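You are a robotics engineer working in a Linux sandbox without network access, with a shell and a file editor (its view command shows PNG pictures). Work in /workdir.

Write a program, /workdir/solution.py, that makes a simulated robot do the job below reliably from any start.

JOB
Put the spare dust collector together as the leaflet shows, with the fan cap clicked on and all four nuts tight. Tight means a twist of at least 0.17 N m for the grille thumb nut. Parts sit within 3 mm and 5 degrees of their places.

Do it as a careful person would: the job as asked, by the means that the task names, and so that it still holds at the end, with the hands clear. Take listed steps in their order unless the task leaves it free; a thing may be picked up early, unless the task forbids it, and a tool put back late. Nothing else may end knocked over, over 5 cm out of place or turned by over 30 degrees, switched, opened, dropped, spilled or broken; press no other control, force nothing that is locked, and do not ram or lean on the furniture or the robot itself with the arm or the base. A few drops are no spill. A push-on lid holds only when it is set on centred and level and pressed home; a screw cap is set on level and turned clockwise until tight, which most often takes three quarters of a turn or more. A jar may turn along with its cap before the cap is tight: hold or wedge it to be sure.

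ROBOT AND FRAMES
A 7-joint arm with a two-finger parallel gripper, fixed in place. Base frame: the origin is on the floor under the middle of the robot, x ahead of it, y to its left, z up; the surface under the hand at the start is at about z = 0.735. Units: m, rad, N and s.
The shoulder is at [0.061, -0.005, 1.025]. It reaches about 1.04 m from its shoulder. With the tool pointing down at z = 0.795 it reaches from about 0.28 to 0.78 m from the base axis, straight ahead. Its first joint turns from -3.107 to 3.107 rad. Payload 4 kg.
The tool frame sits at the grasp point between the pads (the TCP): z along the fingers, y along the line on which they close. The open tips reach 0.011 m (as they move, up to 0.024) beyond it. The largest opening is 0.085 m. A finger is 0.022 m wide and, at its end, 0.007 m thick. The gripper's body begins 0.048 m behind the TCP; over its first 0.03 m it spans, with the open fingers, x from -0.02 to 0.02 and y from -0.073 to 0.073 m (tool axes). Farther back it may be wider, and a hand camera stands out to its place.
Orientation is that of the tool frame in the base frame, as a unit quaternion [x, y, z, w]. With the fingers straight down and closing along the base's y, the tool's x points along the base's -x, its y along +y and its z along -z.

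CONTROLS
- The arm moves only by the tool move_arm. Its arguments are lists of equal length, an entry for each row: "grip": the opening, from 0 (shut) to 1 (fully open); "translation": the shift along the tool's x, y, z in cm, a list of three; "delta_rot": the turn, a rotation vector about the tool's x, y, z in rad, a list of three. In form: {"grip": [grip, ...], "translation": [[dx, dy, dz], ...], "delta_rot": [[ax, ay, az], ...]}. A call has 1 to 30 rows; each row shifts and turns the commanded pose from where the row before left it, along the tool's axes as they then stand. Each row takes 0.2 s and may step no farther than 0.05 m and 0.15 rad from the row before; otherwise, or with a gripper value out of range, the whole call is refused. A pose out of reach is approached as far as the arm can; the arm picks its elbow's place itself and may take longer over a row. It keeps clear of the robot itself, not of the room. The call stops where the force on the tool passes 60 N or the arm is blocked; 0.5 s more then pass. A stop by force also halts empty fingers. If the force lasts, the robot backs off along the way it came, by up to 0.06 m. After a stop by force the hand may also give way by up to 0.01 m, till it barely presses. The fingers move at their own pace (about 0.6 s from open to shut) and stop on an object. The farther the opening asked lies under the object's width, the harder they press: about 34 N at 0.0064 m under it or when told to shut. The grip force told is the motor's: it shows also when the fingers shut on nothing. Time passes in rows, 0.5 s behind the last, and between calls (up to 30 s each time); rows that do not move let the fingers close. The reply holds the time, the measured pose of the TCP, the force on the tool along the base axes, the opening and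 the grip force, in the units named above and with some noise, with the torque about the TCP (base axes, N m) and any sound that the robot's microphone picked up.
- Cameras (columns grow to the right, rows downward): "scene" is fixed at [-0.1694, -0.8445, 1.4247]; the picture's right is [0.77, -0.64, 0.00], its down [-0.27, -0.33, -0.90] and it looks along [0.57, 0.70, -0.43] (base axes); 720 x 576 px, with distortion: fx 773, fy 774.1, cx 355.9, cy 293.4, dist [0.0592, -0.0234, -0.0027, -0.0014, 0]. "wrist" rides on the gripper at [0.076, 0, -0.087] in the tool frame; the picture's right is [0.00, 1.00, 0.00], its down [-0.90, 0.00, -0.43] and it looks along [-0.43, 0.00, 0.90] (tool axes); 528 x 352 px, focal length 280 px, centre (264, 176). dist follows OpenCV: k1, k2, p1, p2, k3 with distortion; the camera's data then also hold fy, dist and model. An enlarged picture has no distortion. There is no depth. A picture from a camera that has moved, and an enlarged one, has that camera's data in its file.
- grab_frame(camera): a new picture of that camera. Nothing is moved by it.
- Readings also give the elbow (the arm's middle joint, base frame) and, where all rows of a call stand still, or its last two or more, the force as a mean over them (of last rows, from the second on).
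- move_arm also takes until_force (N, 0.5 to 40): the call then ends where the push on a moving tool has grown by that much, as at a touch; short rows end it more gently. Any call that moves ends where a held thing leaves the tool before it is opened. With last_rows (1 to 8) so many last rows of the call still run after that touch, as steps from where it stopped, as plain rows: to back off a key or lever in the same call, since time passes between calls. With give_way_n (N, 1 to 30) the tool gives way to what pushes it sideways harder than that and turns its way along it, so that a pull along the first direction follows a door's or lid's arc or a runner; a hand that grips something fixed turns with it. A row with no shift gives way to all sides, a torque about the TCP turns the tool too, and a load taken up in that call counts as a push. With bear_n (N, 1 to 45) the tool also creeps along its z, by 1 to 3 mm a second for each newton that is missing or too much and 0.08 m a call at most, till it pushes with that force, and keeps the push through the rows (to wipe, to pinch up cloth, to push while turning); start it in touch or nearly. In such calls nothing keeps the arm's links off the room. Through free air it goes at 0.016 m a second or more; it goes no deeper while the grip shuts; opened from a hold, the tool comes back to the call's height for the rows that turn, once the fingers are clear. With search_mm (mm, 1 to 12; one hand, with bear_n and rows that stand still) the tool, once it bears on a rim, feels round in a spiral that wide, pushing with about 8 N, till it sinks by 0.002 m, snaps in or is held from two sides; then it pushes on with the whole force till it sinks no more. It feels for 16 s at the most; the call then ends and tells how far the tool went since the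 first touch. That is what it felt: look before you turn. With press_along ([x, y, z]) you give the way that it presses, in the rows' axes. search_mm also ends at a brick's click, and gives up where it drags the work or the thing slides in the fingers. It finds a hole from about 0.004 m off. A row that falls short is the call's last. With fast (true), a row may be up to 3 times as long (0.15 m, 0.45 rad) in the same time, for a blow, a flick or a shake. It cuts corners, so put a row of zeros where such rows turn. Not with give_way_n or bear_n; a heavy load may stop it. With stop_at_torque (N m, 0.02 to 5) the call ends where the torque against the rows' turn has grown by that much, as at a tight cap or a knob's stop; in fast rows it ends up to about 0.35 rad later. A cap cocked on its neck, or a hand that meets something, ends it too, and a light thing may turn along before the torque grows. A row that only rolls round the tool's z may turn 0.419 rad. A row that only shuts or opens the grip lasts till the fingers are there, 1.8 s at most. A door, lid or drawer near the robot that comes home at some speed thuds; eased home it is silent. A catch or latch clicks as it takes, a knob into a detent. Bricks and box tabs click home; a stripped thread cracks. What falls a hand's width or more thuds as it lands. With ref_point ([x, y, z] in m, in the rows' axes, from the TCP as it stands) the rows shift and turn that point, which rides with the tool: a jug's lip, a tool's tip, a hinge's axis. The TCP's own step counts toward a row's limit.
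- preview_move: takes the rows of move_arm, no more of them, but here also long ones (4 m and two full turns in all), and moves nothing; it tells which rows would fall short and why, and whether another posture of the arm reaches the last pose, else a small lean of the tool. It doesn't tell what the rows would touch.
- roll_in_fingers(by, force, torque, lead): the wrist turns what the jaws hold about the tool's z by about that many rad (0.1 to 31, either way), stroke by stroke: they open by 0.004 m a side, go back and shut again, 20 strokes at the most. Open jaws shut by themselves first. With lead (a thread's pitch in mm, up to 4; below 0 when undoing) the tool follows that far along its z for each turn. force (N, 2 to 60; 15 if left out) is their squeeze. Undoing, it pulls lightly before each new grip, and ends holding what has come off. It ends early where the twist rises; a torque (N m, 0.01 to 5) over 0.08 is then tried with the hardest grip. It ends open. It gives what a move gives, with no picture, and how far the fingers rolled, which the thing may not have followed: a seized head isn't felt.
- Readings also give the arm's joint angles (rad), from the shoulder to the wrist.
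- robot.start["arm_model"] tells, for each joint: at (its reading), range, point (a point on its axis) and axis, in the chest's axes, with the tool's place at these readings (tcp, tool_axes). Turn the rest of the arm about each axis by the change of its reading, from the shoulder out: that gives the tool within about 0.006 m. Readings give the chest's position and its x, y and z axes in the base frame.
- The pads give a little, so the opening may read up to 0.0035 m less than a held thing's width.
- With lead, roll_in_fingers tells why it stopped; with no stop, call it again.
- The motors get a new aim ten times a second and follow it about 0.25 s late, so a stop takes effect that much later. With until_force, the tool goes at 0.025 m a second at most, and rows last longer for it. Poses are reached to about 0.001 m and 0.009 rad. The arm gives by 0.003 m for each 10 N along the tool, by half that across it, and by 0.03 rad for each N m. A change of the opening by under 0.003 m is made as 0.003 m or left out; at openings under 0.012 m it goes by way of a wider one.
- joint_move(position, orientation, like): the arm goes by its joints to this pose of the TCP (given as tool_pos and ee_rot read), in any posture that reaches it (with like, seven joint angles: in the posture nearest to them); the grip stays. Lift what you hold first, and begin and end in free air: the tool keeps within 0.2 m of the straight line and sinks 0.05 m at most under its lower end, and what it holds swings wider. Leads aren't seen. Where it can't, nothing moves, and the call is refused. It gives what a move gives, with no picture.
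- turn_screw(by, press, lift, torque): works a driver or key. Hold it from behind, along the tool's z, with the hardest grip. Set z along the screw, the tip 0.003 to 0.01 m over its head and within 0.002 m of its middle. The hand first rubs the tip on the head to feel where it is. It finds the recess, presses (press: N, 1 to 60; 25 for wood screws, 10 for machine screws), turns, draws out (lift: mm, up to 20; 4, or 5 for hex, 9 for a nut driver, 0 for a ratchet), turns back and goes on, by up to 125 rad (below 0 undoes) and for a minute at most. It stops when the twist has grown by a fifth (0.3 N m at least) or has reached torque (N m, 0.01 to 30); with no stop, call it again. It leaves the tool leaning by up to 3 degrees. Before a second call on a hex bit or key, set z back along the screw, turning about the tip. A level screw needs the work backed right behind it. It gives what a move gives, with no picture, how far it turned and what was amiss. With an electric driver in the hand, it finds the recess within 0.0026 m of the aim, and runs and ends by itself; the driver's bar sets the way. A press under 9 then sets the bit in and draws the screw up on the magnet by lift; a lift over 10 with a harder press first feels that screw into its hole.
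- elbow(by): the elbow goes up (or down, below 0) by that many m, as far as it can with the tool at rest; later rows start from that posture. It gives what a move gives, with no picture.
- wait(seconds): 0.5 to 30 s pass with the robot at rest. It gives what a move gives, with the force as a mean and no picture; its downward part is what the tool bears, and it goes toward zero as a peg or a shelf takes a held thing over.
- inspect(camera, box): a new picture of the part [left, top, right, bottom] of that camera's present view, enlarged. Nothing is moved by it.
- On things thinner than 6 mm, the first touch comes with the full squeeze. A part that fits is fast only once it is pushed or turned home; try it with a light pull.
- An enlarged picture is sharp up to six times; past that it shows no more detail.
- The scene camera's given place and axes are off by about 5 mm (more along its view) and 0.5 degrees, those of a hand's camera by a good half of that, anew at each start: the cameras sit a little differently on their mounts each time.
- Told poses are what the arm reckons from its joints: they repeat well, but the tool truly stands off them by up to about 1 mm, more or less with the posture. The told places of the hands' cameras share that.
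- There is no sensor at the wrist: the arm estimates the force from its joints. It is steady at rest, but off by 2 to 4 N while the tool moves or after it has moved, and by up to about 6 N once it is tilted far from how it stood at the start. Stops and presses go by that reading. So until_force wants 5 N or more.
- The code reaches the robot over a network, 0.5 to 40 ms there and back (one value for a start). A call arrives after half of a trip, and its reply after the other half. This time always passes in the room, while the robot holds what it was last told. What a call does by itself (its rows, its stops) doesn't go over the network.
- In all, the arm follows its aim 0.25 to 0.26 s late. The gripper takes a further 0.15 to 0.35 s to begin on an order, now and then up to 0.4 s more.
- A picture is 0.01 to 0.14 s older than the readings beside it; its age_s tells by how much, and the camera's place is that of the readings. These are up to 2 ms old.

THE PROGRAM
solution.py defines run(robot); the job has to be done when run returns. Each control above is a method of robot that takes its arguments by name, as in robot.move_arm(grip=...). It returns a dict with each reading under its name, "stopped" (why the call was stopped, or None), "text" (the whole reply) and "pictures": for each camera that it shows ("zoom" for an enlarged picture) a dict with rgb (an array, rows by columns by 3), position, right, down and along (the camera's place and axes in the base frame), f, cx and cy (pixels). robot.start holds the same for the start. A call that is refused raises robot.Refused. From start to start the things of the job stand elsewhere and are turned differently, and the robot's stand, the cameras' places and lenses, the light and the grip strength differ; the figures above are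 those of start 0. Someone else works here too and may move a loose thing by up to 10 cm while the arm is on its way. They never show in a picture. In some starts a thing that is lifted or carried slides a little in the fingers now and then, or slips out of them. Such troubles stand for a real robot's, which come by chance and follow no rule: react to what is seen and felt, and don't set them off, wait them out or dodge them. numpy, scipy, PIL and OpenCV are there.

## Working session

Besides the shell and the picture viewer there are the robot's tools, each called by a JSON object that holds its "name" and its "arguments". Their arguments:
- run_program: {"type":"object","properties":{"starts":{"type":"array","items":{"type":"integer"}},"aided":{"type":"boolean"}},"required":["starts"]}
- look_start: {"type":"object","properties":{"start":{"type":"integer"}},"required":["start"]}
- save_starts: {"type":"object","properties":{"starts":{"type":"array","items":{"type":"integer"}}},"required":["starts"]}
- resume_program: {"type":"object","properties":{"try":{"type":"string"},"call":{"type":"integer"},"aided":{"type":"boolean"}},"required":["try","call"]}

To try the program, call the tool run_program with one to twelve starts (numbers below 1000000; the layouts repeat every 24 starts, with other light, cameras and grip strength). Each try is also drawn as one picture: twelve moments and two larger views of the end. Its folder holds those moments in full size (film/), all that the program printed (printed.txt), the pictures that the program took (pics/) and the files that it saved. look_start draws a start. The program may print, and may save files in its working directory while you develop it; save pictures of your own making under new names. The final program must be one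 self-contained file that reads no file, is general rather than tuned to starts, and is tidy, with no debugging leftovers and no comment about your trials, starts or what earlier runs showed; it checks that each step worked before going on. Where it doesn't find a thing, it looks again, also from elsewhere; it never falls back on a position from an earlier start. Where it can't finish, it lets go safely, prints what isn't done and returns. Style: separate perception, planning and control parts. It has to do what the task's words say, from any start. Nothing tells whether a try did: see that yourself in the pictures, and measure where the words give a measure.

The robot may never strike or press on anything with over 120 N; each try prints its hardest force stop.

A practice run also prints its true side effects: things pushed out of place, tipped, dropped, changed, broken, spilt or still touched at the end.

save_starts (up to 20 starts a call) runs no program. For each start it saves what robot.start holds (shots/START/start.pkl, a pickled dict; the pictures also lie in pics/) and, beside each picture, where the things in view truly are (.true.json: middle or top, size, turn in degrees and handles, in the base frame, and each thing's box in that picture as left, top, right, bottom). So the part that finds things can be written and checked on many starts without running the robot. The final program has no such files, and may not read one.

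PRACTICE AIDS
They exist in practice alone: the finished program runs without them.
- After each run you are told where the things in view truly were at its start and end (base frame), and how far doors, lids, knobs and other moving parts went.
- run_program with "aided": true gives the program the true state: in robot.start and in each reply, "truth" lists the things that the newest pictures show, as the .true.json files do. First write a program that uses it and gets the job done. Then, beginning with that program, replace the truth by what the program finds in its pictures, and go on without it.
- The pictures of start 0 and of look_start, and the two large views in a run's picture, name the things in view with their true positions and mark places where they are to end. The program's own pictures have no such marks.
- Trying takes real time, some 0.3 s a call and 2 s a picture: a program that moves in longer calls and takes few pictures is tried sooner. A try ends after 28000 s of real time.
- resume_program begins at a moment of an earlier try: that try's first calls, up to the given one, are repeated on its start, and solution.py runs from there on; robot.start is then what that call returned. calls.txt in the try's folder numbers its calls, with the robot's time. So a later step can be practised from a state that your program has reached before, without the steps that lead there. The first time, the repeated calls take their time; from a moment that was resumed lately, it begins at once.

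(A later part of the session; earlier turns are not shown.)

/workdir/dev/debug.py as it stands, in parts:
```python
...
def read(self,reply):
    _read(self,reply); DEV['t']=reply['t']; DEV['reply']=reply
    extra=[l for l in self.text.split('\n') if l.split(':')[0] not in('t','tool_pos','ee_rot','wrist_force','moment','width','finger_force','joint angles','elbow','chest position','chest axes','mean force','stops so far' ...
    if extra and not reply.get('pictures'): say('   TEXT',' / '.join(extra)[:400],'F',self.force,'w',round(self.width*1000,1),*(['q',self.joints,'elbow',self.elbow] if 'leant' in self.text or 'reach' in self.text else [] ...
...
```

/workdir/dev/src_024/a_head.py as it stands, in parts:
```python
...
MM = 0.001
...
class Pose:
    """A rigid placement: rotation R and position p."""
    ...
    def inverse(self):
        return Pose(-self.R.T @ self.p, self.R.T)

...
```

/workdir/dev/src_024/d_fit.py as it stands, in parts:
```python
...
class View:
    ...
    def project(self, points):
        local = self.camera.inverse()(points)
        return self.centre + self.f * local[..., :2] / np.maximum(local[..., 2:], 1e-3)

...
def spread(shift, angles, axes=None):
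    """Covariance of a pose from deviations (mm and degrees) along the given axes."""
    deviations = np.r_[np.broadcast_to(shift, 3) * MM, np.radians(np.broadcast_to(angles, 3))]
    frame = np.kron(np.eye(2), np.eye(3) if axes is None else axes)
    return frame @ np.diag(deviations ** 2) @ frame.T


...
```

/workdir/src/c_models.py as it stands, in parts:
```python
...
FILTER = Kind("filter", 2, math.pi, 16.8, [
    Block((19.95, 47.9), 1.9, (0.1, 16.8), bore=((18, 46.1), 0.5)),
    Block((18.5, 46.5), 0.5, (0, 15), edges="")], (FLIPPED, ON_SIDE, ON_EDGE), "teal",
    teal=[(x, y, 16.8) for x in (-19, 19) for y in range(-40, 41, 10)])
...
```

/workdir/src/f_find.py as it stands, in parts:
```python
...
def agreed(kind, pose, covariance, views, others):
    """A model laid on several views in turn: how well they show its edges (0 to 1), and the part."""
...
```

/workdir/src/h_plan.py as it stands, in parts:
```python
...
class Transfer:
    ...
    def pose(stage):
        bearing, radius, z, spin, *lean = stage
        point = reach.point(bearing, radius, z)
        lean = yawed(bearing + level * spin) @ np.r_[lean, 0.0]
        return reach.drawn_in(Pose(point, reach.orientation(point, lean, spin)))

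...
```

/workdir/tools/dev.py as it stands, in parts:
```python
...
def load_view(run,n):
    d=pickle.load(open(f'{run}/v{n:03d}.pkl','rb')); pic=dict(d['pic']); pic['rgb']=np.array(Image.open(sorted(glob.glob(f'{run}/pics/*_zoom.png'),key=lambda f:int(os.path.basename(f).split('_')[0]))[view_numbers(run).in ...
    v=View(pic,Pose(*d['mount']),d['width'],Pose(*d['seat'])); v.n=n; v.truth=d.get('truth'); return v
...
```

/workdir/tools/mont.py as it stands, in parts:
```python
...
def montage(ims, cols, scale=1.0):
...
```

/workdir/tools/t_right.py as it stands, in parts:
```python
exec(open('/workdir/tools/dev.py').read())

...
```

```bash
cd /workdir && cat src/f_find.py && cat tools/build.sh && cat tools/log.sh
```

```text
def ground_point(view, pixel, height):
    ray = view.rays(pixel)
    return view.camera.p + ray * (height - view.camera.p[2]) / min(ray[2], -0.5)


def proposals(kind, view, ground, limit, tilt=(0.0, 0.0)):
    """Scores and poses, best first, at which the upper edges of a kind, so tilted, fit the picture."""
    attitude = kind.lying(tilt)
    rows = kind.visible_edges(attitude.inverse()((0.0, 0.0, 0.4)))
    rows = np.c_[attitude(rows[:, :3]), rows[:, 3:6] @ attitude.R.T]
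    face, span = (np.median(rows[:, 2]), 12 * MM) if any(tilt) else (kind.face, 6 * MM)
    rows = rows[np.abs(rows[:, 2] - face) < span]
    rows = rows[np.random.default_rng(0).permutation(len(rows))[:72]]
    radius = np.hypot(rows[:, 0], rows[:, 1]).max() if any(tilt) else kind.radius

    height = ground + face
    centre = ground_point(view, view.size / 2, height)
    plane = Pose(centre, yawed(math.atan2(view.camera.R[1, 0], view.camera.R[0, 0])) @ np.diag([1, -1, -1]))
    pixel = norm(centre - view.camera.p) / view.f
    cell = max(pixel, min(radius / 20, 2.5 * MM))
    outline = plane.inverse()([ground_point(view, view.size * corner, height)
                               for corner in ((0, 0), (1, 0), (1, 1), (0, 1))])[:, :2]
    pad = math.ceil(radius / cell) + 1
    low = np.maximum(outline.min(0), -0.35) - pad * cell
    size = ((np.minimum(outline.max(0), 0.35) + pad * cell - low) / cell).astype(int)
    grid = np.stack([*np.meshgrid(*(low[k] + cell * np.arange(size[k]) for k in (0, 1))),
                     np.zeros(size[::-1])], -1)
    pixels = view.project(plane(grid)).astype(np.float32)
    nearness = []
    for distances in view.distances:
        near = np.exp(-(distances * pixel / (1.3 * cell)) ** 2).astype(np.float32)
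        near -= 0.6 * cv2.blur(near, (int(12 * cell / pixel),) * 2)
        nearness.append(cv2.remap(near, pixels, None, cv2.INTER_LINEAR, borderValue=0.2))

    yaws = np.arange(0, math.tau if any(tilt) else max(kind.period, 1e-3), 2 * cell / radius)
    best = np.full(size[::-1] - 2 * pad, -np.inf, np.float32)
    best_yaw = np.zeros_like(best)
    for yaw in yaws:
        rotation = (plane.R.T @ yawed(yaw))[:2]
        offsets = pad + np.round(rows[:, :3] @ rotation.T / cell).astype(int)
        score = np.zeros_like(best)
        for (x, y), k in zip(offsets, direction_bins((rows[:, 3:6] @ rotation.T)[:, ::-1] * (-1, 1))):
            score += nearness[k][y:y + best.shape[0], x:x + best.shape[1]]
        best_yaw[score > best] = yaw
        best = np.maximum(best, score)
    best /= len(rows)
    poses = []
    while len(poses) < limit and best.max() > 0.33:
        y, x = np.unravel_index(best.argmax(), best.shape)
        place = Pose.flat(*plane(grid[y + pad, x + pad])[:2], ground, best_yaw[y, x])
        poses.append((best[y, x], place @ attitude))
        cv2.circle(best, (int(x), int(y)), int(0.7 * kind.half.min() / cell), 0, -1)
    return poses


TONES = {"dark": lambda r, g, b: r + g + b < 2.0,
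         "light": lambda r, g, b: r + g + b > 2.2,
         "red": lambda r, g, b: r > 1.15 * max(g, b) and r > 0.7,
         "teal": lambda r, g, b: g > 1.08 * r}


def has_tones(kind, pose, view):
    on_side = abs(pose.R[2, 2]) < 0.85
    for tone, points in ({kind.body: kind.core} if on_side else kind.tones).items():
        points = pose(points)
        points = points[view.shows(points)]
        if not len(points) or tone and not TONES[tone](*np.median(view.colours(points), axis=0) / view.white):
            return False
    return True


def way_up(kind, pose, view, others):
    """Over 0 if holes, or the lack of them, show that the pose has top and underside right; else under 0."""
    eye, votes = pose.inverse()(view.camera.p), []
    height, sign = (0.0, 1) if eye[2] < 0 else (kind.height / MM, -1)
    for hole in kind.holes:
        inside, around = (pose((np.array(circle(radius, height, 12)) + (*hole, 0)) * MM) for radius in (2.2, 6.5))
        if abs(unit(eye)[2]) > 0.25 and view.shows(np.vstack([inside, around]), others).all():
            shade = np.percentile(view.colours(inside).mean(1), 30) / np.median(view.colours(around).mean(1))
            votes.append(sign * np.clip((0.82 - shade) / 0.18, -1, 1) * abs(unit(eye)[2]))
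    return np.mean(votes) if votes else 0.0


class Sighting(Part):
    """Something in a picture that may be a part."""

    def __init__(self, kind, found, view):
        super().__init__(kind, found.pose, found.covariance + spread(1, 0.5))
        self.merit = found.support + 0.3 * found.share
        self.eye = view.camera.p

    def clashes(self, part):
        """Whether it lies in a part's place, or behind that part."""
        local = part.pose.inverse()
        points = local(self.pose(self.kind.skin * (0.8, 0.8, 1)))[:, :2]
        corner = min(part.kind.half.min(), part.kind.blocks[0].radius)
        inside = ((Block.depth(points, part.kind.half, corner) < 0)
                  & (np.hypot(points[:, 0], points[:, 1]) < part.kind.radius))
        face = local(self.pose([(0, 0, self.kind.face)]))
        return inside.any() or part.kind.hides(face, local(self.eye), 0.0).any()


def resting(kind, shift, height=2.5):
    """Covariance of a part that lies on the table, a tray or, if it is wide, partly on a rim."""
    tilt = 2.0 if kind.radius > 40 * MM else 0.4
    return spread((shift, shift, height), (tilt, tilt, 4))


def sightings(kind, view, tilt=UPRIGHT):
    """All in a picture that has the edges and the tones of a kind of part, so tilted."""
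    ground, doubt = (7, 5) if kind is GRILLE else (2, 2.5)
    least = {CAP: 0.87, REST: 0.8, MOTOR: 0.65}.get(kind, 0.57) if tilt == UPRIGHT else 0.72
    limit = kind.count + (6 if kind.radius < 0.02 else 2)
    poses = [pose for _, pose in proposals(kind, view, TABLE + ground * MM, limit, tilt)]
    if kind is GRILLE:
        poses += [pose @ Pose(R=yawed(math.pi)) for pose in poses]
    matches = [match(kind, view, pose, resting(kind, 2, doubt)) for pose in poses]
    return [Sighting(kind, found, view) for found in matches
            if found.support > least and found.share > 0.4 and has_tones(kind, found.pose, view)]


def tilts_of(kind):
    """The tilts at which a part that has fallen is looked for: lying flat, or leaning on something."""
    if kind.radius > 0.06:
        return [UPRIGHT] + [(x * 0.16, y * 0.16) for x, y in ((1, 0), (-1, 0), (0, 1), (0, -1))]
    steps = (0.3, 0.6) if kind.radius > 0.04 else (0.35, 0.75, 1.15)
    axes = ((1, 0), (0, 1)) if kind.period == math.pi else ((1, 0),)
    return [tilt for tilt in kind.tilts if tilt != FLIPPED] + [(x * step, y * step) for x, y in axes for step in steps]


def settled(part, others, gap=5 * MM):
    """Whether a part rests on the table or on the others, without reaching into them."""
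    skin = part.pose(part.kind.skin)
    gaps = np.min([skin[:, 2] - TABLE] + [kind.distance(pose.inverse()(skin)) for kind, pose in others], 0)
    touches = [part.kind.distance((part.pose.inverse() @ pose)(kind.skin)).min() for kind, pose in others]
    return min([gaps.min() - 3 * MM, *touches]) < gap and (gaps < -4 * MM).mean() < 0.05


def agreed(kind, pose, covariance, views, others):
    """A model laid on several views in turn: how well they show its edges (0 to 1), and the part."""
    part = Part(kind, pose, covariance)
    for view in views:
        found = match(kind, view, part.pose, part.covariance + spread(0.5, 0.5), others)
        if found.support > 0.35:
            part.fuse(found, view)
        elif view is views[0]:
            return 0.0, part
    checks = [match(kind, view, part.pose, spread(0.4, 0.5), others) for view in views]
    return (sum(found.support * found.share for found in checks)
            / sum(0.3 + 0.7 * found.share for found in checks)), part


def suspects(kind, views, others):
    """Up to four places, best first, where the views show what may be a part, however it lies."""
    top = max([TABLE + 3 * MM] + [pose((0, 0, other.height))[2] for other, pose in others])
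    guesses = [guess for ground in np.arange(TABLE + 2 * MM, top, 14 * MM) for tilt in tilts_of(kind)
               for guess in proposals(kind, views[0], ground, 3 + kind.count, tilt)]
    tried, fits, chosen = [], [], []
    for _, pose in sorted(guesses, key=lambda guess: -guess[0]):
        offsets = [pose.inverse() @ other for other in tried]
        if (len(tried) < 60 and not any(norm(off.p) < 5 * MM and off.tilt < 0.2 for off in offsets)
                and views[0].shows(pose(kind.skin), others).mean() > 0.3 and has_tones(kind, pose, views[0])):
            tried.append(pose)
            fits.append(agreed(kind, pose, spread((2, 2, 7), (7, 7, 5)), views, others))
    for merit, part in sorted(fits, key=lambda fit: -fit[0]):
        if (merit > 0.48 and settled(part, others, 12 * MM)
                and all(norm(part.middle - other.middle) > 12 * MM for other in chosen)):
            chosen.append(part)
    return chosen[:4]


def likeliest(kind, pose, views, others):
    """The merit and the part that views agree on near a pose: either way up, flat rather than leaning."""
    fits = []
    for guess in [pose, kind.upturned(pose)] if FLIPPED in kind.tilts else [pose]:
        merit, part = agreed(kind, guess, spread((3, 3, 4), (5, 5, 4)), views, others)
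        fits.append((merit, part))
        like, lying = kind.steady(part.pose)
        off = like @ lying.inverse()
        if off.tilt < 0.45:
            level = Pose.flat(*part.middle[:2], TABLE + 2 * MM, off.yaw) @ lying
            merit, part = agreed(kind, level, spread((1.5, 1.5, 2.5), (0.4, 0.4, 4)), views, others)
            fits.append((merit + 0.04, part))

    def rank(fit):
        votes = sum(way_up(kind, fit[1].pose, view, others) for view in views)
        return fit[0] + 0.1 * votes - 0.004 * fit[1].pose.tilt

    merit, part = max([fit for fit in fits if settled(fit[1], others)] or [(0.0, part)], key=rank)
    part.pose = kind.steady(part.pose)[0]
    return merit, part


def wall_sign(wall, view):
    """+1 if the wall on a housing pose's -y side bears the switch, -1 if it has vents, else 0."""
    row = wall(np.array([(x, -80, 32) for x in np.arange(-50, 50, 0.5)]) * MM)
    switch = wall(np.array([(x, -80, z) for x in (54, 56, 58) for z in (30, 33, 36)]) * MM)
    if unit(view.camera.p - switch[0]) @ wall.R[:, 1] > -0.13 or not view.shows(np.vstack([row, switch])).all():
        return 0
    colours = view.colours(row)
    red, green, _ = np.median(view.colours(switch), axis=0) / colours.mean(0)
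    grey = colours.mean(1)
    stripes = abs(np.exp(2j * math.pi * np.arange(len(grey)) / 15.5) @ (grey / grey.mean() - 1)) / len(grey)
    return int(red > 1.3 * green) - int(stripes > 0.025)


def stereo_points(left, right):
    """Points in space that two views both show."""
    features = [cv2.SIFT_create().detectAndCompute(view.image.mean(2).astype(np.uint8), None)
                for view in (left, right)]
    if min(len(keys) for keys, _ in features) < 10:
        return np.zeros((0, 3))
    pairs = cv2.BFMatcher().knnMatch(features[0][1], features[1][1], k=2)
    pixels = np.array([(features[0][0][best.queryIdx].pt, features[1][0][best.trainIdx].pt)
                       for best, other in pairs if best.distance < 0.7 * other.distance]).reshape(-1, 2, 2)
    first, second = left.rays(pixels[:, 0]), right.rays(pixels[:, 1])
    base, normal = right.camera.p - left.camera.p, np.cross(first, second)
    depth = (np.cross(base, second) * normal).sum(1) / np.maximum((normal ** 2).sum(1), 1e-9)
    good = (np.abs(unit(normal) @ base) < 3 * MM) & (depth > 0.1) & (depth < 0.7)
    return (left.camera.p + first * depth[:, None])[good]


def leaflet_stand(points):
    """A block round the leaning board on which most of the points lie, or None."""
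    points, board = points[points[:, 2] > TABLE + 15 * MM], []
    random = np.random.default_rng(0)
    for _ in range(400 if len(points) > 30 else 0):
        a, b, c = random.choice(points, 3, replace=False)
        normal = unit(np.cross(b - a, c - a))
        near = points[np.abs((points - a) @ normal) < 4 * MM]
        if 0.15 < abs(normal[2]) < 0.8 and len(near) > len(board):
            board = near
    if len(board) < 30:
        return None
    board = board[(np.linalg.norm(board[:, None] - board, axis=2) < 40 * MM).sum(1) > 3]
    middle = board.mean(0)
    normal = np.linalg.svd(board - middle)[2][2]
    normal *= np.sign(normal[2])
    across = unit(np.cross(UP, normal))
    slope = np.cross(normal, across)
    foot = Pose(middle - slope * (middle[2] - TABLE) / slope[2], np.c_[across, slope, normal])
    span = foot.inverse()(board)[:, 0] / MM
    low, high = min(span.min() - 35, span.max() - 400), max(span.max() + 35, span.min() + 400)
    return Block(((high - low) / 2, 175), 0, (-60, 2), place=foot @ Pose(((low + high) / 2 * MM, 0.17, 0)))


class Ground:
    """A map of the table: 0 where it was seen smooth, 1 at edges such as a tray's rim, 2 unseen.

    `known` lists points that are known to lie over the table.
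    """

    CELL, CORNER = 2 * MM, np.array([0.0, -1.0])

    def __init__(self):
        self.map = np.full((1000, 550), 2, np.uint8)
        self.known = []

    def cells(self, points):
        cells = np.round((np.asarray(points)[..., :2] - self.CORNER) / self.CELL).astype(int)
        cells = np.clip(cells, 0, np.array(self.map.shape[::-1]) - 1)
        return cells[..., 1], cells[..., 0]

    def add(self, view):
        edges = (view.distances.min(0) < 2.5).astype(np.uint8)
        edges[-12:] = 2
        lens = np.array([[view.f, 0, view.centre[0]], [0, view.f, view.centre[1]], [0, 0, 1]])
        plane = view.camera.inverse() @ Pose(np.r_[self.CORNER, TABLE + 7 * MM])
        seen = cv2.warpPerspective(edges, lens @ np.c_[plane.R[:, :2] * self.CELL, plane.p],
                                   self.map.shape[::-1], flags=cv2.INTER_NEAREST | cv2.WARP_INVERSE_MAP,
                                   borderValue=2)
        self.map = np.minimum(self.map, seen)

    def spans(self, point, margin=0.0):
        """Whether a point lies among the known ones, or a hand's width before them."""
        known = np.array(self.known)[:, :2]
        return bool(((known.min(0) - (0.08, 0) - margin < point[:2]) & (point[:2] < known.max(0) + margin)).all())

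    def roughness(self, points):
        return float(self.map[self.cells(points)].mean())

    def mark(self, points):
        """Note that something was met at these places."""
        self.map[self.cells(points)] = 8
#!/bin/bash
# usage: build.sh [extra dev file]
cd /workdir; cat src/[a-y]_*.py "$@" > solution.py; python3 -m py_compile solution.py && wc -l solution.py
#!/bin/bash
# usage: log.sh run from to
sed -n "${2:-1},${3:-9999}p" /workdir/runs/$1/log.txt | sed 's/the force on the tool changed by as much as was asked; the commanded pose now lies on the row.s line, as far along as the tool got/FORCE/; s/ r[0-9]* / /; s/  */ /g; s/\[ /[/g; s/ \]/]/g' | cut -c1-${4:-190}
```

```bash
cd /workdir && grep -n "stopped on its way" -B3 runs/029_start*/log.txt | grep -v match | cut -c1-420
```

```text
runs/029_start101/log.txt-54-#164 t268 r253 take spacer sleeve from tilt 2 pitch 62 skew 0 at [0. 0.] w 16.1 ff 16.7 in-hand offset [-0.   -0.11 -0.46] [-0.15  0.   -0.  ] q [ 0.48  1.15  0.46  1.54  0.83  0.95 -2.44]
runs/029_start101/log.txt-56-#168 t279 r264    TEXT heard: thud / stopped in row 14: the held thing left the tool; the commanded pose is now the measured one F [1.8 1.2 0.6] w 12.5
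runs/029_start101/log.txt:57:#168 t279 r264 HARNESS setback spacer sleeve the arm was stopped on its way
--
runs/029_start203/log.txt-42-#123 t184 r181 take spacer sleeve from tilt 90 pitch 48 skew 0 at [  0. -14.] w 16.0 ff 18.2 in-hand offset [ 0.    0.09 -0.78] [0.21 0.   0.  ] q [ 1.59  1.34  0.37  0.77  0.4   1.43 -2.09]
runs/029_start203/log.txt-44-#126 t191 r188    TEXT heard: thud / stopped in row 28: the held thing left the tool; the commanded pose is now the measured one F [-1.6  2.3  0.9] w 13.6
runs/029_start203/log.txt:45:#126 t191 r188 fetch SETBACK the arm was stopped on its way
--
runs/029_start203/log.txt-124-#321 t558 r561 take fan wheel from tilt 0 pitch 6 skew 0 at [0. 0.] w 26.0 ff 19.5 in-hand offset [-0.63 -0.17  0.45] [-0.02  0.07  0.  ] q [ 0.65  1.26  0.17  0.53 -0.16  1.25 -0.07]
runs/029_start203/log.txt-126-#324 t561 r564    TEXT stopped in row 5: the held thing left the tool; the commanded pose is now the measured one F [-1.9  1.7  0.9] w 23.2
runs/029_start203/log.txt:127:#324 t561 r564 fetch SETBACK the arm was stopped on its way
runs/029_start203/log.txt:128:#324 t561 r564 HARNESS setback fan wheel the arm was stopped on its way
--
runs/029_start205/log.txt-110-#300 t498 r477 take wrist rest from tilt 179 pitch 62 skew 0 at [-22.   0.] w 30.1 ff 19.3 in-hand offset [ 0.54 -0.   -0.61] [ 0.    0.28 -0.  ] q [ 1.42  1.35  0.33  0.98  0.44  1.6  -2.44]
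runs/029_start205/log.txt-112-#303 t501 r481    TEXT stopped in row 5: the held thing left the tool; the commanded pose is now the measured one F [0.8 1.9 0.1] w 27.6
runs/029_start205/log.txt:113:#303 t501 r481 fetch SETBACK the arm was stopped on its way
--
runs/029_start205/log.txt-131-#352 t584 r554 take fan wheel from tilt 0 pitch 4 skew 0 at [0. 0.] w 25.9 ff 19.5 in-hand offset [ 0.34  0.09 -0.88] [ 0.01 -0.02 -0.  ] q [ 0.5   1.26 -0.19  0.54  0.19  1.28 -0.14]
runs/029_start205/log.txt-133-#355 t588 r559    TEXT stopped in row 9: the held thing left the tool; the commanded pose is now the measured one F [-1.2 -0.4  2. ] w 23.4
runs/029_start205/log.txt:134:#355 t588 r559 fetch SETBACK the arm was stopped on its way
runs/029_start205/log.txt:135:#355 t588 r559 HARNESS setback fan wheel the arm was stopped on its way
```

```bash
cd /workdir && tools/log.sh 029_start205 1 200 200 | awk -F'[# ]' '$2>=87 && $2<=250' | grep -v "match v" | cut -c1-210; ls runs/029_start104/pics | sed -n '1,400p' | grep zoom | grep png | tr '\n' ' ' | cut -c1-1500
```

```text
#87 t143 let_go lean 35
#87 t143 UPSET fan cap 90 [344.3 505.6 15.8 y-150.0 t90.0]
#100 t161 elbow {'by': 0.032166361992201624} swivel 0.58 -> 0.24 [1.78 1.06 0.7] [1.61 0.99 0.32] moved 0.3 dt 1.6
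#101 t161 examine 0.97 fan cap mid [367.83 495.11 6.49] y-168 t180 TRUE [368. 496. 5.] foot 0 yaw 104.0 tilt 180
#101 t161 trace True fan cap near [348.42 503.42 748.9] 
#101 t161 AXIS reversed fan cap
#101 t161 FLIP ON PURPOSE fan cap
#105 t171 take fan cap from tilt 180 pitch 62 skew 0 at [0. 0.] w 18.9 ff 18.4 in-hand offset [-0.11 -0. -0.41] [-0. -0.16 0.] q [1.69 1.4 0.55 0.95 0.42 1.37 -2.18]
#112 t185 lower left -1.1 F [1. 2.1 0.3] lateral [-0.25 -0.1]
#115 t189 let_go lean 41
#118 t195 elbow {'by': 0.051783561037982935} swivel 0.72 -> 0.19 [0.26 0.79 -1.] [0.61 0.6 -0.27] moved 0.5 dt 2.2
#129 t207 examine 0.97 fan cap mid [366.46 440.9 6.3] y-32 t180 TRUE [367. 441. 5.] foot 0 yaw -99.0 tilt 180
#129 t207 trace True fan cap near [351.5 454.28 751.04] 
#129 t207 fetch True
#131 t215 elbow {'by': 0.052467096764891155} swivel 0.70 -> 0.16 [0.09 1.26 -0.72] [0.36 1.13 -0.14] moved 1.0 dt 1.9
#134 t220 take fan cap from tilt 180 pitch 62 skew 0 at [0. 0.] w 18.9 ff 18.7 in-hand offset [-0.12 -0.12 -0.38] [-0.08 0.08 -0.] q [0.36 1.25 -0.15 1.29 -0.85 1.3 2.52]
#139 t232 elbow {'by': 0.04757064755142689} swivel 0.66 -> 0.23 [0.84 1.12 0.78] [0.61 1.01 0.3] moved 0.5 dt 1.7
#142 t236 lower left -1.7 F [-1.5 -1.6 1.2] lateral [-0.45 0.16]
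#145 t239 let_go lean 41
#158 t260 elbow {'by': 0.0344834424402869} swivel 0.56 -> 0.20 [1.72 1.01 0.71] [1.51 0.93 0.28] moved 0.6 dt 1.7
#159 t260 examine 0.98 fan cap mid [405.13 425.52 6.43] y81 t180 TRUE [405. 426. 5.] foot 0 yaw 35.0 tilt 180
#159 t260 trace True fan cap near [415.94 405.85 750.43] 
#159 t260 fetch True
#164 t271 take fan cap from tilt 180 pitch 62 skew 0 at [0. 0.] w 18.9 ff 19.3 in-hand offset [0. 0.53 0.36] [0.06 -0. -0.] q [1.74 1.25 0.55 1.49 0.67 0.92 -2.36]
#169 t283 elbow {'by': 0.04471891074692699} swivel 0.64 -> 0.23 [1.06 1.14 -0.69] [1.28 1.03 -0.24] moved 1.3 dt 1.7
#172 t287 lower left -1.6 F [1. 1.9 1.6] lateral [0.02 0.4]
#175 t290 let_go lean 41
#180 t298 elbow {'by': 0.030250051676513012} swivel 0.55 -> 0.17 [0.19 0.85 -0.69] [0.42 0.76 -0.19] moved 0.9 dt 1.8
#189 t309 examine 0.96 fan cap mid [366.5 446.83 6.21] y-11 t180 TRUE [367. 447. 5.] foot 0 yaw -154.0 tilt 180
#189 t309 trace True fan cap near [351.79 454.79 750.59] 
#189 t309 fetch True
#191 t318 elbow {'by': 0.0357125358481013} swivel 0.57 -> 0.14 [0.14 1.21 -0.58] [0.38 1.11 -0.12] moved 0.6 dt 1.7
#195 t323 take fan cap from tilt 180 pitch 62 skew 0 at [0. 0.] w 18.9 ff 19.5 in-hand offset [0.39 0.39 0.16] [0.05 -0.05 -0.] q [0.38 1.24 -0.12 1.32 -0.91 1.29 2.53]
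#200 t335 elbow {'by': 0.04563659145677631} swivel 0.65 -> 0.21 [0.82 1.13 0.76] [0.59 1.02 0.28] moved 0.7 dt 1.7
#203 t338 lower left -1.8 F [-0.6 -0.3 2.] lateral [-0.48 0.59]
#206 t342 let_go lean 43
#219 t362 examine 0.99 fan cap mid [404.87 422.31 6.23] y5 t180 TRUE [405. 423. 5.] foot 0 yaw 1.0 tilt 180
#219 t362 trace True fan cap near [415.91 406.27 750.55] 
#219 t362 fetch True
#221 t369 elbow {'by': 0.07612685551825157} swivel 0.86 -> 0.25 [1.84 1.3 0.93] [1.56 1.13 0.3] moved 0.2 dt 2.1
#224 t373 take fan cap from tilt 180 pitch 62 skew 0 at [0. 0.] w 18.9 ff 19.6 in-hand offset [0.67 0.38 -0.77] [-0.07 0.12 0.] q [1.56 1.25 0.3 1.28 0.73 1.22 -2.42]
#229 t385 elbow {'by': 0.04020353913403531} swivel 0.61 -> 0.25 [1.08 1.13 -0.66] [1.26 1.03 -0.27] moved 0.9 dt 1.6
#232 t389 lower left -1.4 F [0.8 1.8 1.1] lateral [0.54 0.26]
#235 t393 let_go lean 41
#240 t401 elbow {'by': 0.03523339962922095} swivel 0.60 -> 0.17 [0.16 0.87 -0.75] [0.42 0.76 -0.19] moved 0.8 dt 1.8
#249 t411 examine 0.98 fan cap mid [366.83 445.42 6.14] y-19 t180 TRUE [367. 446. 5.] foot 0 yaw 174.0 tilt 180
#249 t411 trace True fan cap near [352.31 454.66 750.8] 
#249 t411 fetch True
#249 t411 RESULT fan cap moves 4 t180 TRUE [367. 446. 5.] foot 0 yaw 174.0 tilt 180
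004_zoom.png 006_zoom.png 008_zoom.png 011_zoom.png 013_zoom.png 016_zoom.png 018_zoom.png 021_zoom.png 023_zoom.png 026_zoom.png 028_zoom.png 031_zoom.png 033_zoom.png 035_zoom.png 038_zoom.png 040_zoom.png 043_zoom.png 045_zoom.png 048_zoom.png 050_zoom.png 053_zoom.png 055_zoom.png 058_zoom.png 060_zoom.png 062_zoom.png 065_zoom.png 068_zoom.png 073_zoom.png 079_zoom.png 089_zoom.png 092_zoom.png 094_zoom.png 097_zoom.png 099_zoom.png 101_zoom.png 105_zoom.png 108_zoom.png 111_zoom.png 120_zoom.png 122_zoom.png 125_zoom.png 127_zoom.png 129_zoom.png 131_zoom.png 134_zoom.png 137_zoom.png 140_zoom.png 144_zoom.png 151_zoom.png 154_zoom.png 157_zoom.png 160_zoom.png 167_zoom.png 170_zoom.png 174_zoom.png 177_zoom.png 185_zoom.png 188_zoom.png 190_zoom.png 192_zoom.png 194_zoom.png 197_zoom.png 200_zoom.png 203_zoom.png 207_zoom.png 216_zoom.png 218_zoom.png 220_zoom.png 222_zoom.png 224_zoom.png 227_zoom.png 231_zoom.png 235_zoom.png 238_zoom.png 240_zoom.png 242_zoom.png 244_zoom.png 247_zoom.png 251_zoom.png 254_zoom.png 257_zoom.png 260_zoom.png 268_zoom.png 270_zoom.png 272_zoom.png 275_zoom.png 277_zoom.png 279_zoom.png 283_zoom.png 288_zoom.png 290_zoom.png 297_zoom.png 299_zoom.png 301_zoom.png 304_zoom.png 307_zoom.png 309_zoom.png 311_zoom.png 314_zoom.png 318_zoom.png 322_zoom.png 330_zoom.png 332_zoom.png 334_zoom.png 337_zoom.png 339_zoom.png 341_zoom.png 
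```

```bash
cd /workdir && cat tools/mont.py; grep -n "examine\|take filter\|take thumb" runs/029_start104/log.txt runs/029_start106/log.txt runs/029_start205/log.txt | grep "filter\|nut" | cut -c1-170; ls runs/029_start106/pics | grep png | awk -F_ '$1>195 && $1<226' | tr '\n' ' '; ls runs/029_start104/pics | grep png | awk -F_ '$1>135 && $1<196' | tr '\n' ' '
```

```text
import sys, cv2, numpy as np
def montage(ims, cols, scale=1.0):
    h=max(i.shape[0] for i in ims); w=max(i.shape[1] for i in ims)
    rows=(len(ims)+cols-1)//cols
    M=np.zeros((rows*h,cols*w,3),np.uint8)
    for k,i in enumerate(ims):
        if i.ndim==2: i=cv2.cvtColor(i,cv2.COLOR_GRAY2BGR)
        M[(k//cols)*h:(k//cols)*h+i.shape[0],(k%cols)*w:(k%cols)*w+i.shape[1]]=i
    if scale!=1: M=cv2.resize(M,None,fx=scale,fy=scale,interpolation=cv2.INTER_AREA if scale<1 else cv2.INTER_CUBIC)
    return M
if __name__=='__main__':
    out=sys.argv[1]; cols=int(sys.argv[2]); sc=float(sys.argv[3])
    cv2.imwrite(out,montage([cv2.imread(p) for p in sys.argv[4:]],cols,sc))
runs/029_start104/log.txt:52:#144 t232 r228 take thumb nut from tilt 0 pitch 62 skew 0 at [0. 0.] w 24.4 ff 19.1 in-hand offset [ 0.2   0.2  -0.43] [ 0.08 -0.08  0.  ] q 
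runs/029_start104/log.txt:58:#166 t265 r260 examine 0.88 thumb nut mid [ 436.9  -386.96   12.79] y-59 t91 TRUE [ 437. -387.   12.] foot -5 yaw -45.0 tilt 90
runs/029_start104/log.txt:63:#170 t277 r267 take thumb nut from tilt 91 pitch -28 skew 0 at [0. 0.] w 24.8 ff 18.0 in-hand offset [ 0.   -0.96  0.6 ] [-0.19 -0.    0.  ] 
runs/029_start104/log.txt:69:#193 t315 r311 examine 0.97 thumb nut mid [ 434.01 -383.36    7.11] y-27 t0 TRUE [ 434. -383.    7.] foot 0 yaw 63.0 tilt 180
runs/029_start104/log.txt:105:#276 t462 r437 take filter from tilt 0 pitch 62 skew 0 at [0. 0.] w 39.9 ff 18.2 in-hand offset [0.   0.96 0.42] [-0.06  0.    0.  ] q [ 0.9
runs/029_start104/log.txt:111:#299 t500 r472 examine 1.03 filter mid [ 363.21 -195.6     8.63] y150 t0 TRUE [ 364. -195.    8.] foot 0 yaw 150.0 tilt 180
runs/029_start106/log.txt:43:#197 t264 r250 take filter from tilt 5 pitch 62 skew 0 at [0. 0.] w 41.1 ff 18.0 in-hand offset [ 0.    0.48 -1.62] [ 0.79  0.   -0.  ] q [ 0
runs/029_start106/log.txt:51:#223 t309 r297 examine 1.01 filter mid [389.04 493.57   8.38] y-117 t0 TRUE [388. 493.   8.] foot 0 yaw -117.0 tilt 180
runs/029_start106/log.txt:80:#289 t424 r398 take thumb nut from tilt 0 pitch 55 skew 0 at [0. 0.] w 24.9 ff 18.1 in-hand offset [0.7  0.19 0.22] [ 0.03 -0.1  -0.  ] q [-0
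runs/029_start106/log.txt:87:#313 t461 r437 examine 0.88 thumb nut mid [448.51 -98.29  11.87] y-7 t90 TRUE [594. -74.  11.] foot 4 yaw -22.0 tilt 0
runs/029_start106/log.txt:90:#318 t473 r444 take thumb nut from tilt 90 pitch 15 skew 0 at [0. 0.] w 24.9 ff 18.5 in-hand offset [ 0.   -0.08 -0.21] [-0.04 -0.    0.  ] q
runs/029_start106/log.txt:95:#340 t510 r484 examine 0.93 thumb nut mid [ 453.17 -104.07    6.51] y-5 t0 TRUE [594. -74.  11.] foot 4 yaw -22.0 tilt 0
runs/029_start205/log.txt:15:#69 t112 r111 examine 0.97 thumb nut mid [426.2  -24.83   7.88] y22 t0 TRUE [426. -25.   7.] foot 0 yaw -128.0 tilt 0
runs/029_start205/log.txt:184:#487 t806 r741 take filter from tilt 0 pitch 62 skew 0 at [0. 0.] w 39.9 ff 18.6 in-hand offset [ 0.    0.03 -0.77] [-0.65  0.    0.  ] q [-
runs/029_start205/log.txt:192:#511 t848 r776 examine 1.03 filter mid [ 379.23 -162.41    9.38] y150 t0 TRUE [ 380. -162.    8.] foot 0 yaw 150.0 tilt 180
197_zoom.png 200_zoom.png 203_zoom.png 208_zoom.png 210_zoom.png 212_zoom.png 214_zoom.png 217_zoom.png 219_zoom.png 222_zoom.png 137_zoom.png 140_zoom.png 144_zoom.png 151_zoom.png 154_zoom.png 157_zoom.png 160_zoom.png 167_zoom.png 170_zoom.png 174_zoom.png 177_zoom.png 185_zoom.png 188_zoom.png 190_zoom.png 192_zoom.png 194_zoom.png 
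```

```bash
cd /workdir && A=runs/029_start106/pics; B=runs/029_start104/pics; python3 tools/mont.py view/flipcmp.png 3 0.9 $A/192_zoom.png $A/217_zoom.png $A/219_zoom.png $B/134_zoom.png $B/190_zoom.png $B/192_zoom.png $B/137_zoom.png $B/194_zoom.png $B/157_zoom.png 2>&1 | tail -1; ls $A | grep png | awk -F_ '$1>180 && $1<198' | tr '\n' ' '
```

```text
AttributeError: 'NoneType' object has no attribute 'shape'
181_zoom.png 188_zoom.png 191_zoom.png 193_zoom.png 195_zoom.png 197_zoom.png 
```

```bash
cd /workdir && A=runs/029_start106/pics; B=runs/029_start104/pics; python3 tools/mont.py view/flipcmp.png 3 0.9 $A/193_zoom.png $A/217_zoom.png $A/219_zoom.png $B/134_zoom.png $B/190_zoom.png $B/192_zoom.png $B/137_zoom.png $B/194_zoom.png $B/157_zoom.png 2>&1 | tail -1
```

```text
(no output)
```

View /workdir/view/flipcmp.png

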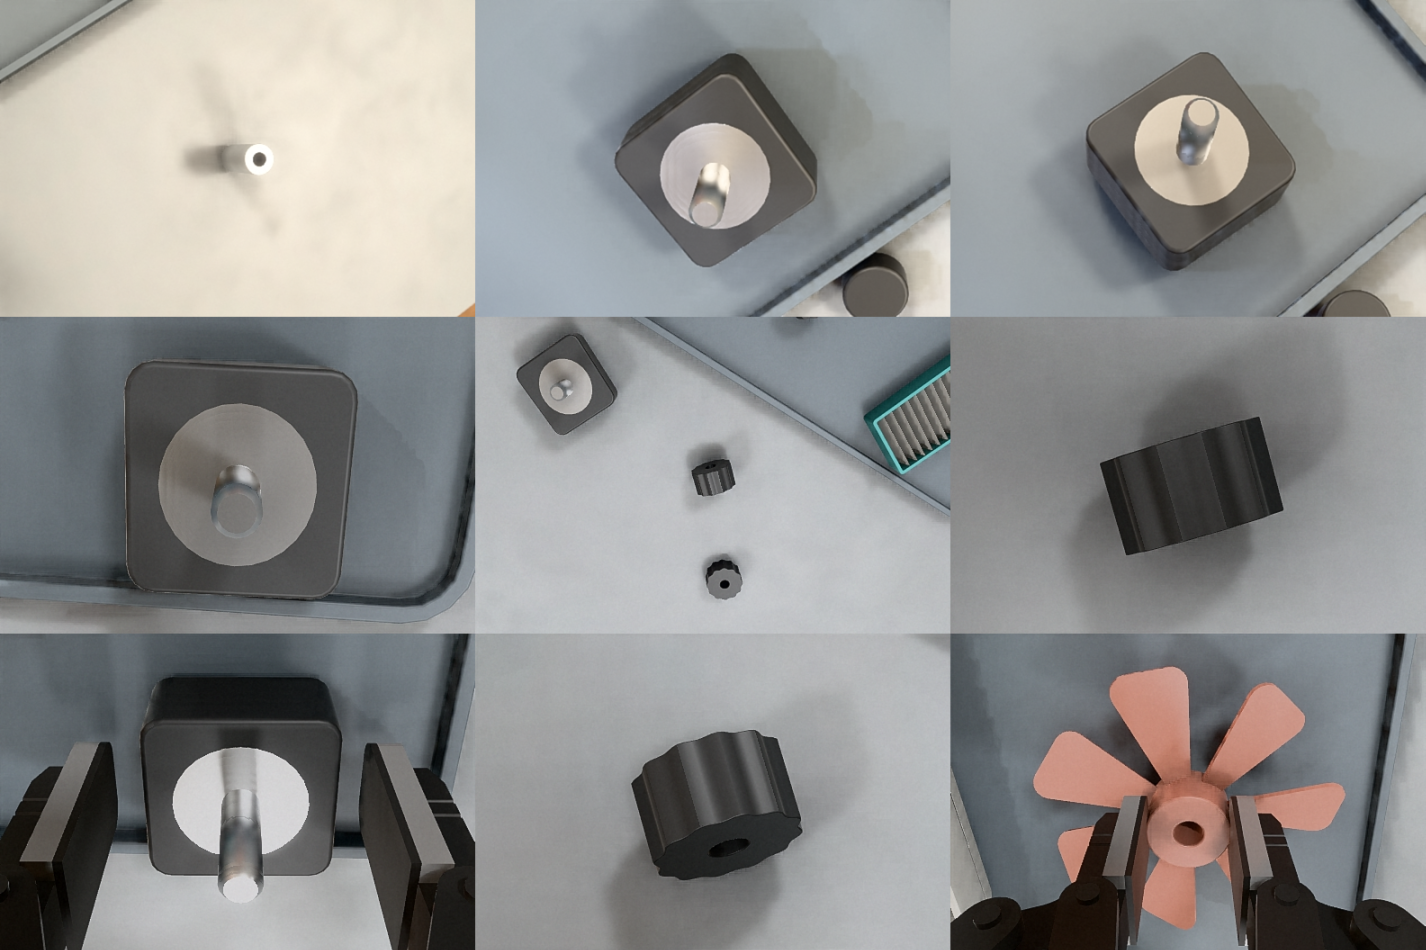

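```bash
cd /workdir && cat tools/dev.py | head -50; ls runs/029_start106/*.pkl | grep "/v" | sed 's/.*\///' | tr '\n' ' ' | cut -c1-900; echo; ls runs/029_start104/*.pkl | grep "/v" | sed 's/.*\///' | tr '\n' ' ' | cut -c1-900
```

```text
import sys,pickle,json,os,glob,time
sys.path.insert(0,'/workdir/tools')
from mont import montage
for f in sorted(glob.glob('/workdir/src/[a-y]_*.py')): exec(compile(open(f).read(),f,'exec'))
np.set_printoptions(suppress=True,linewidth=200,precision=2)
TK={'dust collector housing':HOUSING,'fan motor':MOTOR,'fan wheel':FAN,'fan cap':CAP,'wrist rest':REST,'pleated filter':FILTER,'grille thumb nut':NUT,'spacer sleeve':SLEEVE,'filter frame':FRAME,'slotted grille':GRILLE}
def tpose(t): return Pose.flat(t['centre'][0],t['centre'][1],t['foot_top_z'][0] if t['tilt']<1 else t['centre'][2]-0.009,np.radians(t['yaw']))
def draw(view,items,scale=2,others=()):
    im=cv2.resize(view.image[...,::-1].astype(np.uint8),None,fx=scale,fy=scale,interpolation=cv2.INTER_CUBIC)
    for kind,pose in items:
        P,px,n,sh=model_edges(kind,pose,view,others)
        if len(P)==0: continue
        off,f=view.nearest_edges(px,n,2.0)
        for p,g,o in zip(px,f,off): cv2.circle(im,tuple(np.round((p+0.5)*scale*8-4).astype(int)),9,(0,200,0) if g and abs(o)<1.2 else (0,0,255),-1,cv2.LINE_AA,3)
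    return im
from PIL import Image
def load_view(run,n):
    d=pickle.load(open(f'{run}/v{n:03d}.pkl','rb')); pic=dict(d['pic']); pic['rgb']=np.array(Image.open(sorted(glob.glob(f'{run}/pics/*_zoom.png'),key=lambda f:int(os.path.basename(f).split('_')[0]))[view_numbers(run).index(n)]).convert('RGB'))
    v=View(pic,Pose(*d['mount']),d['width'],Pose(*d['seat'])); v.n=n; v.truth=d.get('truth'); return v
def view_numbers(run): return sorted(int(os.path.basename(f)[1:-4]) for f in glob.glob(f'{run}/v*.pkl'))
v003.pkl v005.pkl v007.pkl v009.pkl v011.pkl v013.pkl v015.pkl v017.pkl v019.pkl v021.pkl v023.pkl v025.pkl v027.pkl v029.pkl v031.pkl v033.pkl v035.pkl v037.pkl v039.pkl v041.pkl v043.pkl v045.pkl v047.pkl v049.pkl v051.pkl v054.pkl v056.pkl v058.pkl v060.pkl v062.pkl v064.pkl v066.pkl v068.pkl v070.pkl v072.pkl v074.pkl v076.pkl v078.pkl v080.pkl v082.pkl v084.pkl v086.pkl v088.pkl v090.pkl v092.pkl v094.pkl v096.pkl v098.pkl v100.pkl v102.pkl v104.pkl v106.pkl v108.pkl v110.pkl v112.pkl v114.pkl v116.pkl v120.pkl v123.pkl v126.pkl v128.pkl v136.pkl v138.pkl v140.pkl v142.pkl v144.pkl v146.pkl v150.pkl v153.pkl v155.pkl v162.pkl v164.pkl v166.pkl v168.pkl v170.pkl v172.pkl v175.pkl v179.pkl v181.pkl v183.pkl v185.pkl v187.pkl v189.pkl v192.pkl v195.pkl v199.pkl v204.pkl v212.pkl v215.pkl v217.pkl v219.pkl v221.pkl v223.pkl v226.pkl v229.pkl v233.pkl v236.pkl v244.pkl v246.pkl v248.pkl 

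v003.pkl v005.pkl v007.pkl v009.pkl v011.pkl v013.pkl v015.pkl v017.pkl v019.pkl v021.pkl v023.pkl v025.pkl v027.pkl v029.pkl v031.pkl v033.pkl v035.pkl v037.pkl v039.pkl v041.pkl v043.pkl v045.pkl v047.pkl v049.pkl v051.pkl v053.pkl v056.pkl v060.pkl v064.pkl v072.pkl v074.pkl v076.pkl v078.pkl v080.pkl v082.pkl v085.pkl v088.pkl v090.pkl v098.pkl v100.pkl v102.pkl v104.pkl v106.pkl v108.pkl v110.pkl v113.pkl v116.pkl v119.pkl v125.pkl v128.pkl v131.pkl v133.pkl v139.pkl v142.pkl v146.pkl v148.pkl v156.pkl v158.pkl v160.pkl v162.pkl v164.pkl v166.pkl v169.pkl v172.pkl v175.pkl v183.pkl v185.pkl v187.pkl v189.pkl v191.pkl v193.pkl v197.pkl v201.pkl v203.pkl v205.pkl v207.pkl v209.pkl v211.pkl v215.pkl v218.pkl v221.pkl v223.pkl v231.pkl v233.pkl v235.pkl v237.pkl v239.pkl v241.pkl v245.pkl v249.pkl v251.pkl v258.pkl v260.pkl v262.pkl v264.pkl v267.pkl v269.pkl v271.pkl v274.pkl v278.pkl 
```

```bash
cd /workdir && cat > tools/show.py <<'E'
# usage: show.py out cols scale run:n run:n ...
exec(open('/workdir/tools/dev.py').read())
ims=[]
for a in sys.argv[4:]:
    r,n=a.split(':'); v=load_view('/workdir/runs/'+r,int(n)); im=np.ascontiguousarray(v.image[...,::-1].astype(np.uint8))
    cv2.putText(im,a,(4,14),0,0.5,(255,0,255),1,cv2.LINE_AA); ims.append(im)
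cv2.imwrite(sys.argv[1],montage(ims,int(sys.argv[2]),float(sys.argv[3])))
E
python3 tools/show.py view/flipcmp.png 3 0.9 029_start106:192 029_start106:219 029_start106:221 029_start104:271 029_start104:295 029_start104:297 029_start104:139 029_start104:189 029_start104:191
```

```text
(no output)
```

View /workdir/view/flipcmp.png

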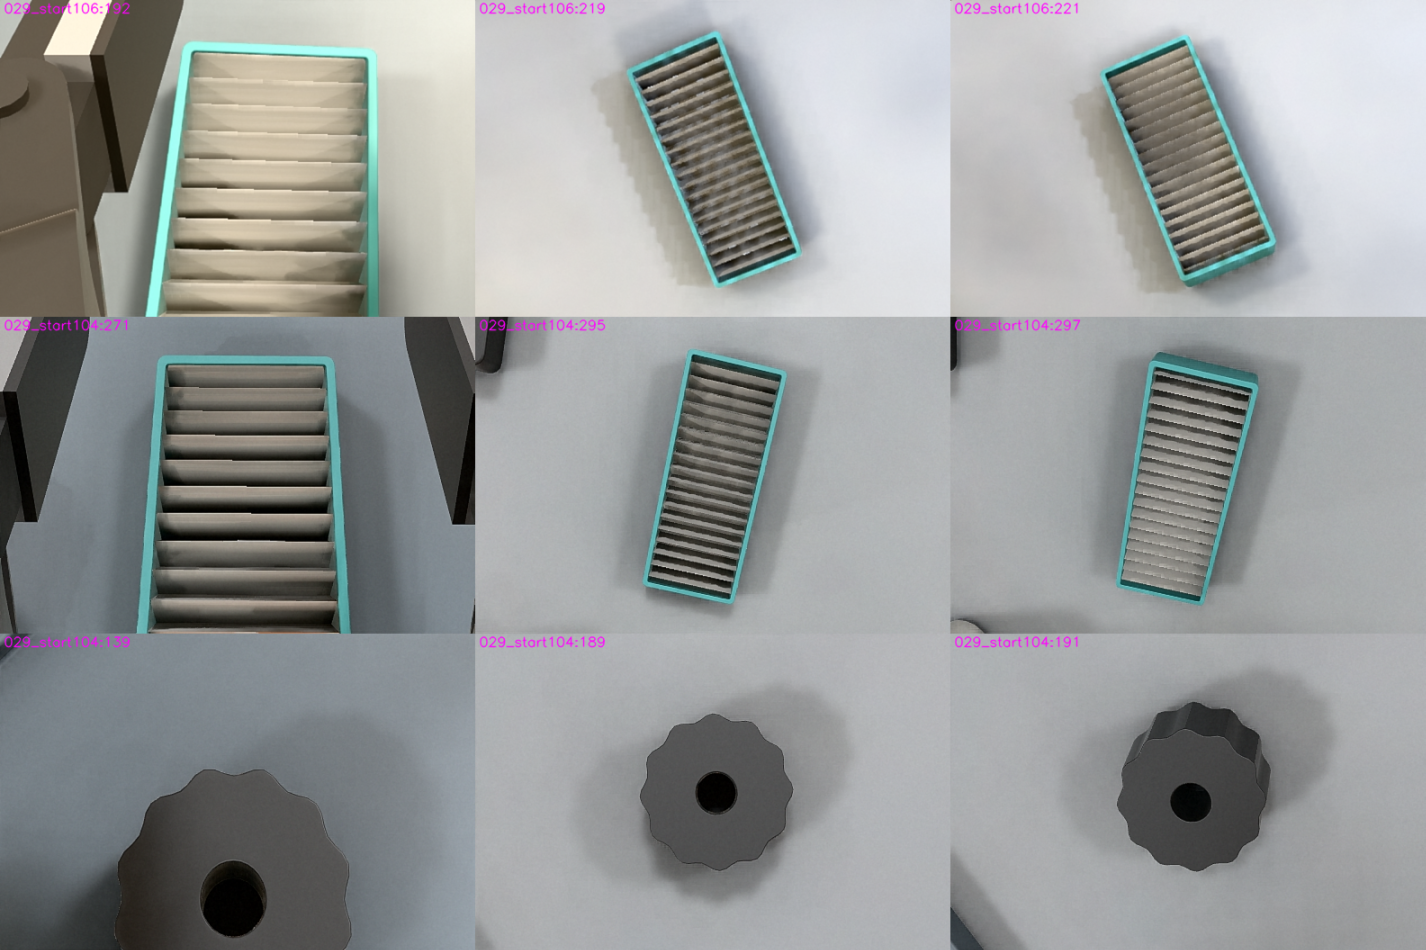

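```bash
cd /workdir && export OMP_NUM_THREADS=1 OPENBLAS_NUM_THREADS=1 && cat > /tmp/pleat.py <<'E'
exec(open('/workdir/tools/dev.py').read())
ims=[]
def rect(v,pose,z):
    X,Y=np.meshgrid(np.arange(-52,52,0.125),np.arange(-6,6,0.125))
    P=pose(np.stack([Y,X,np.full_like(X,z)],-1)*MM)
    px=v.project(P).astype(np.float32)
    return cv2.remap(v.image[...,::-1].astype(np.uint8),px,None,cv2.INTER_CUBIC)
for run in ['029_start106','029_start104','029_start205','029_start203']:
    R='/workdir/runs/'+run
    for f in sorted(glob.glob(R+'/lik*.pkl')):
        d=pickle.load(open(f,'rb'))
        if d['kind']!='filter': continue
        views=[load_view(R,n) for n in d['views']]
        m,part=agreed(FILTER,Pose(*d['pose']),spread((2,2,2),(1,1,2)),views,[])
        for v in views[:2]:
            im=rect(v,part.pose,15.5); e=part.pose.inverse()(v.camera.p)*1000
            cv2.putText(im,f'{run} {v.n} flipped eye {e.round()}',(40,14),0,0.45,(255,0,255),1,cv2.LINE_AA); ims.append(im)
    for f in sorted(glob.glob(R+'/m*_filter.pkl'))[:2]:
        d=pickle.load(open(f,'rb')); n=int(os.path.basename(f)[1:4]); v=load_view(R,n); pose=Pose(*d['found'])
        im=rect(v,pose,15.5); e=pose.inverse()(v.camera.p)*1000
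        cv2.putText(im,f'{run} {v.n} upright eye {e.round()}',(40,14),0,0.45,(0,0,255),1,cv2.LINE_AA); ims.append(im)
cv2.imwrite('/workdir/view/pleat.png',montage(ims,2,1.0))
E
python3 /tmp/pleat.py
```

```text
(no output)
```

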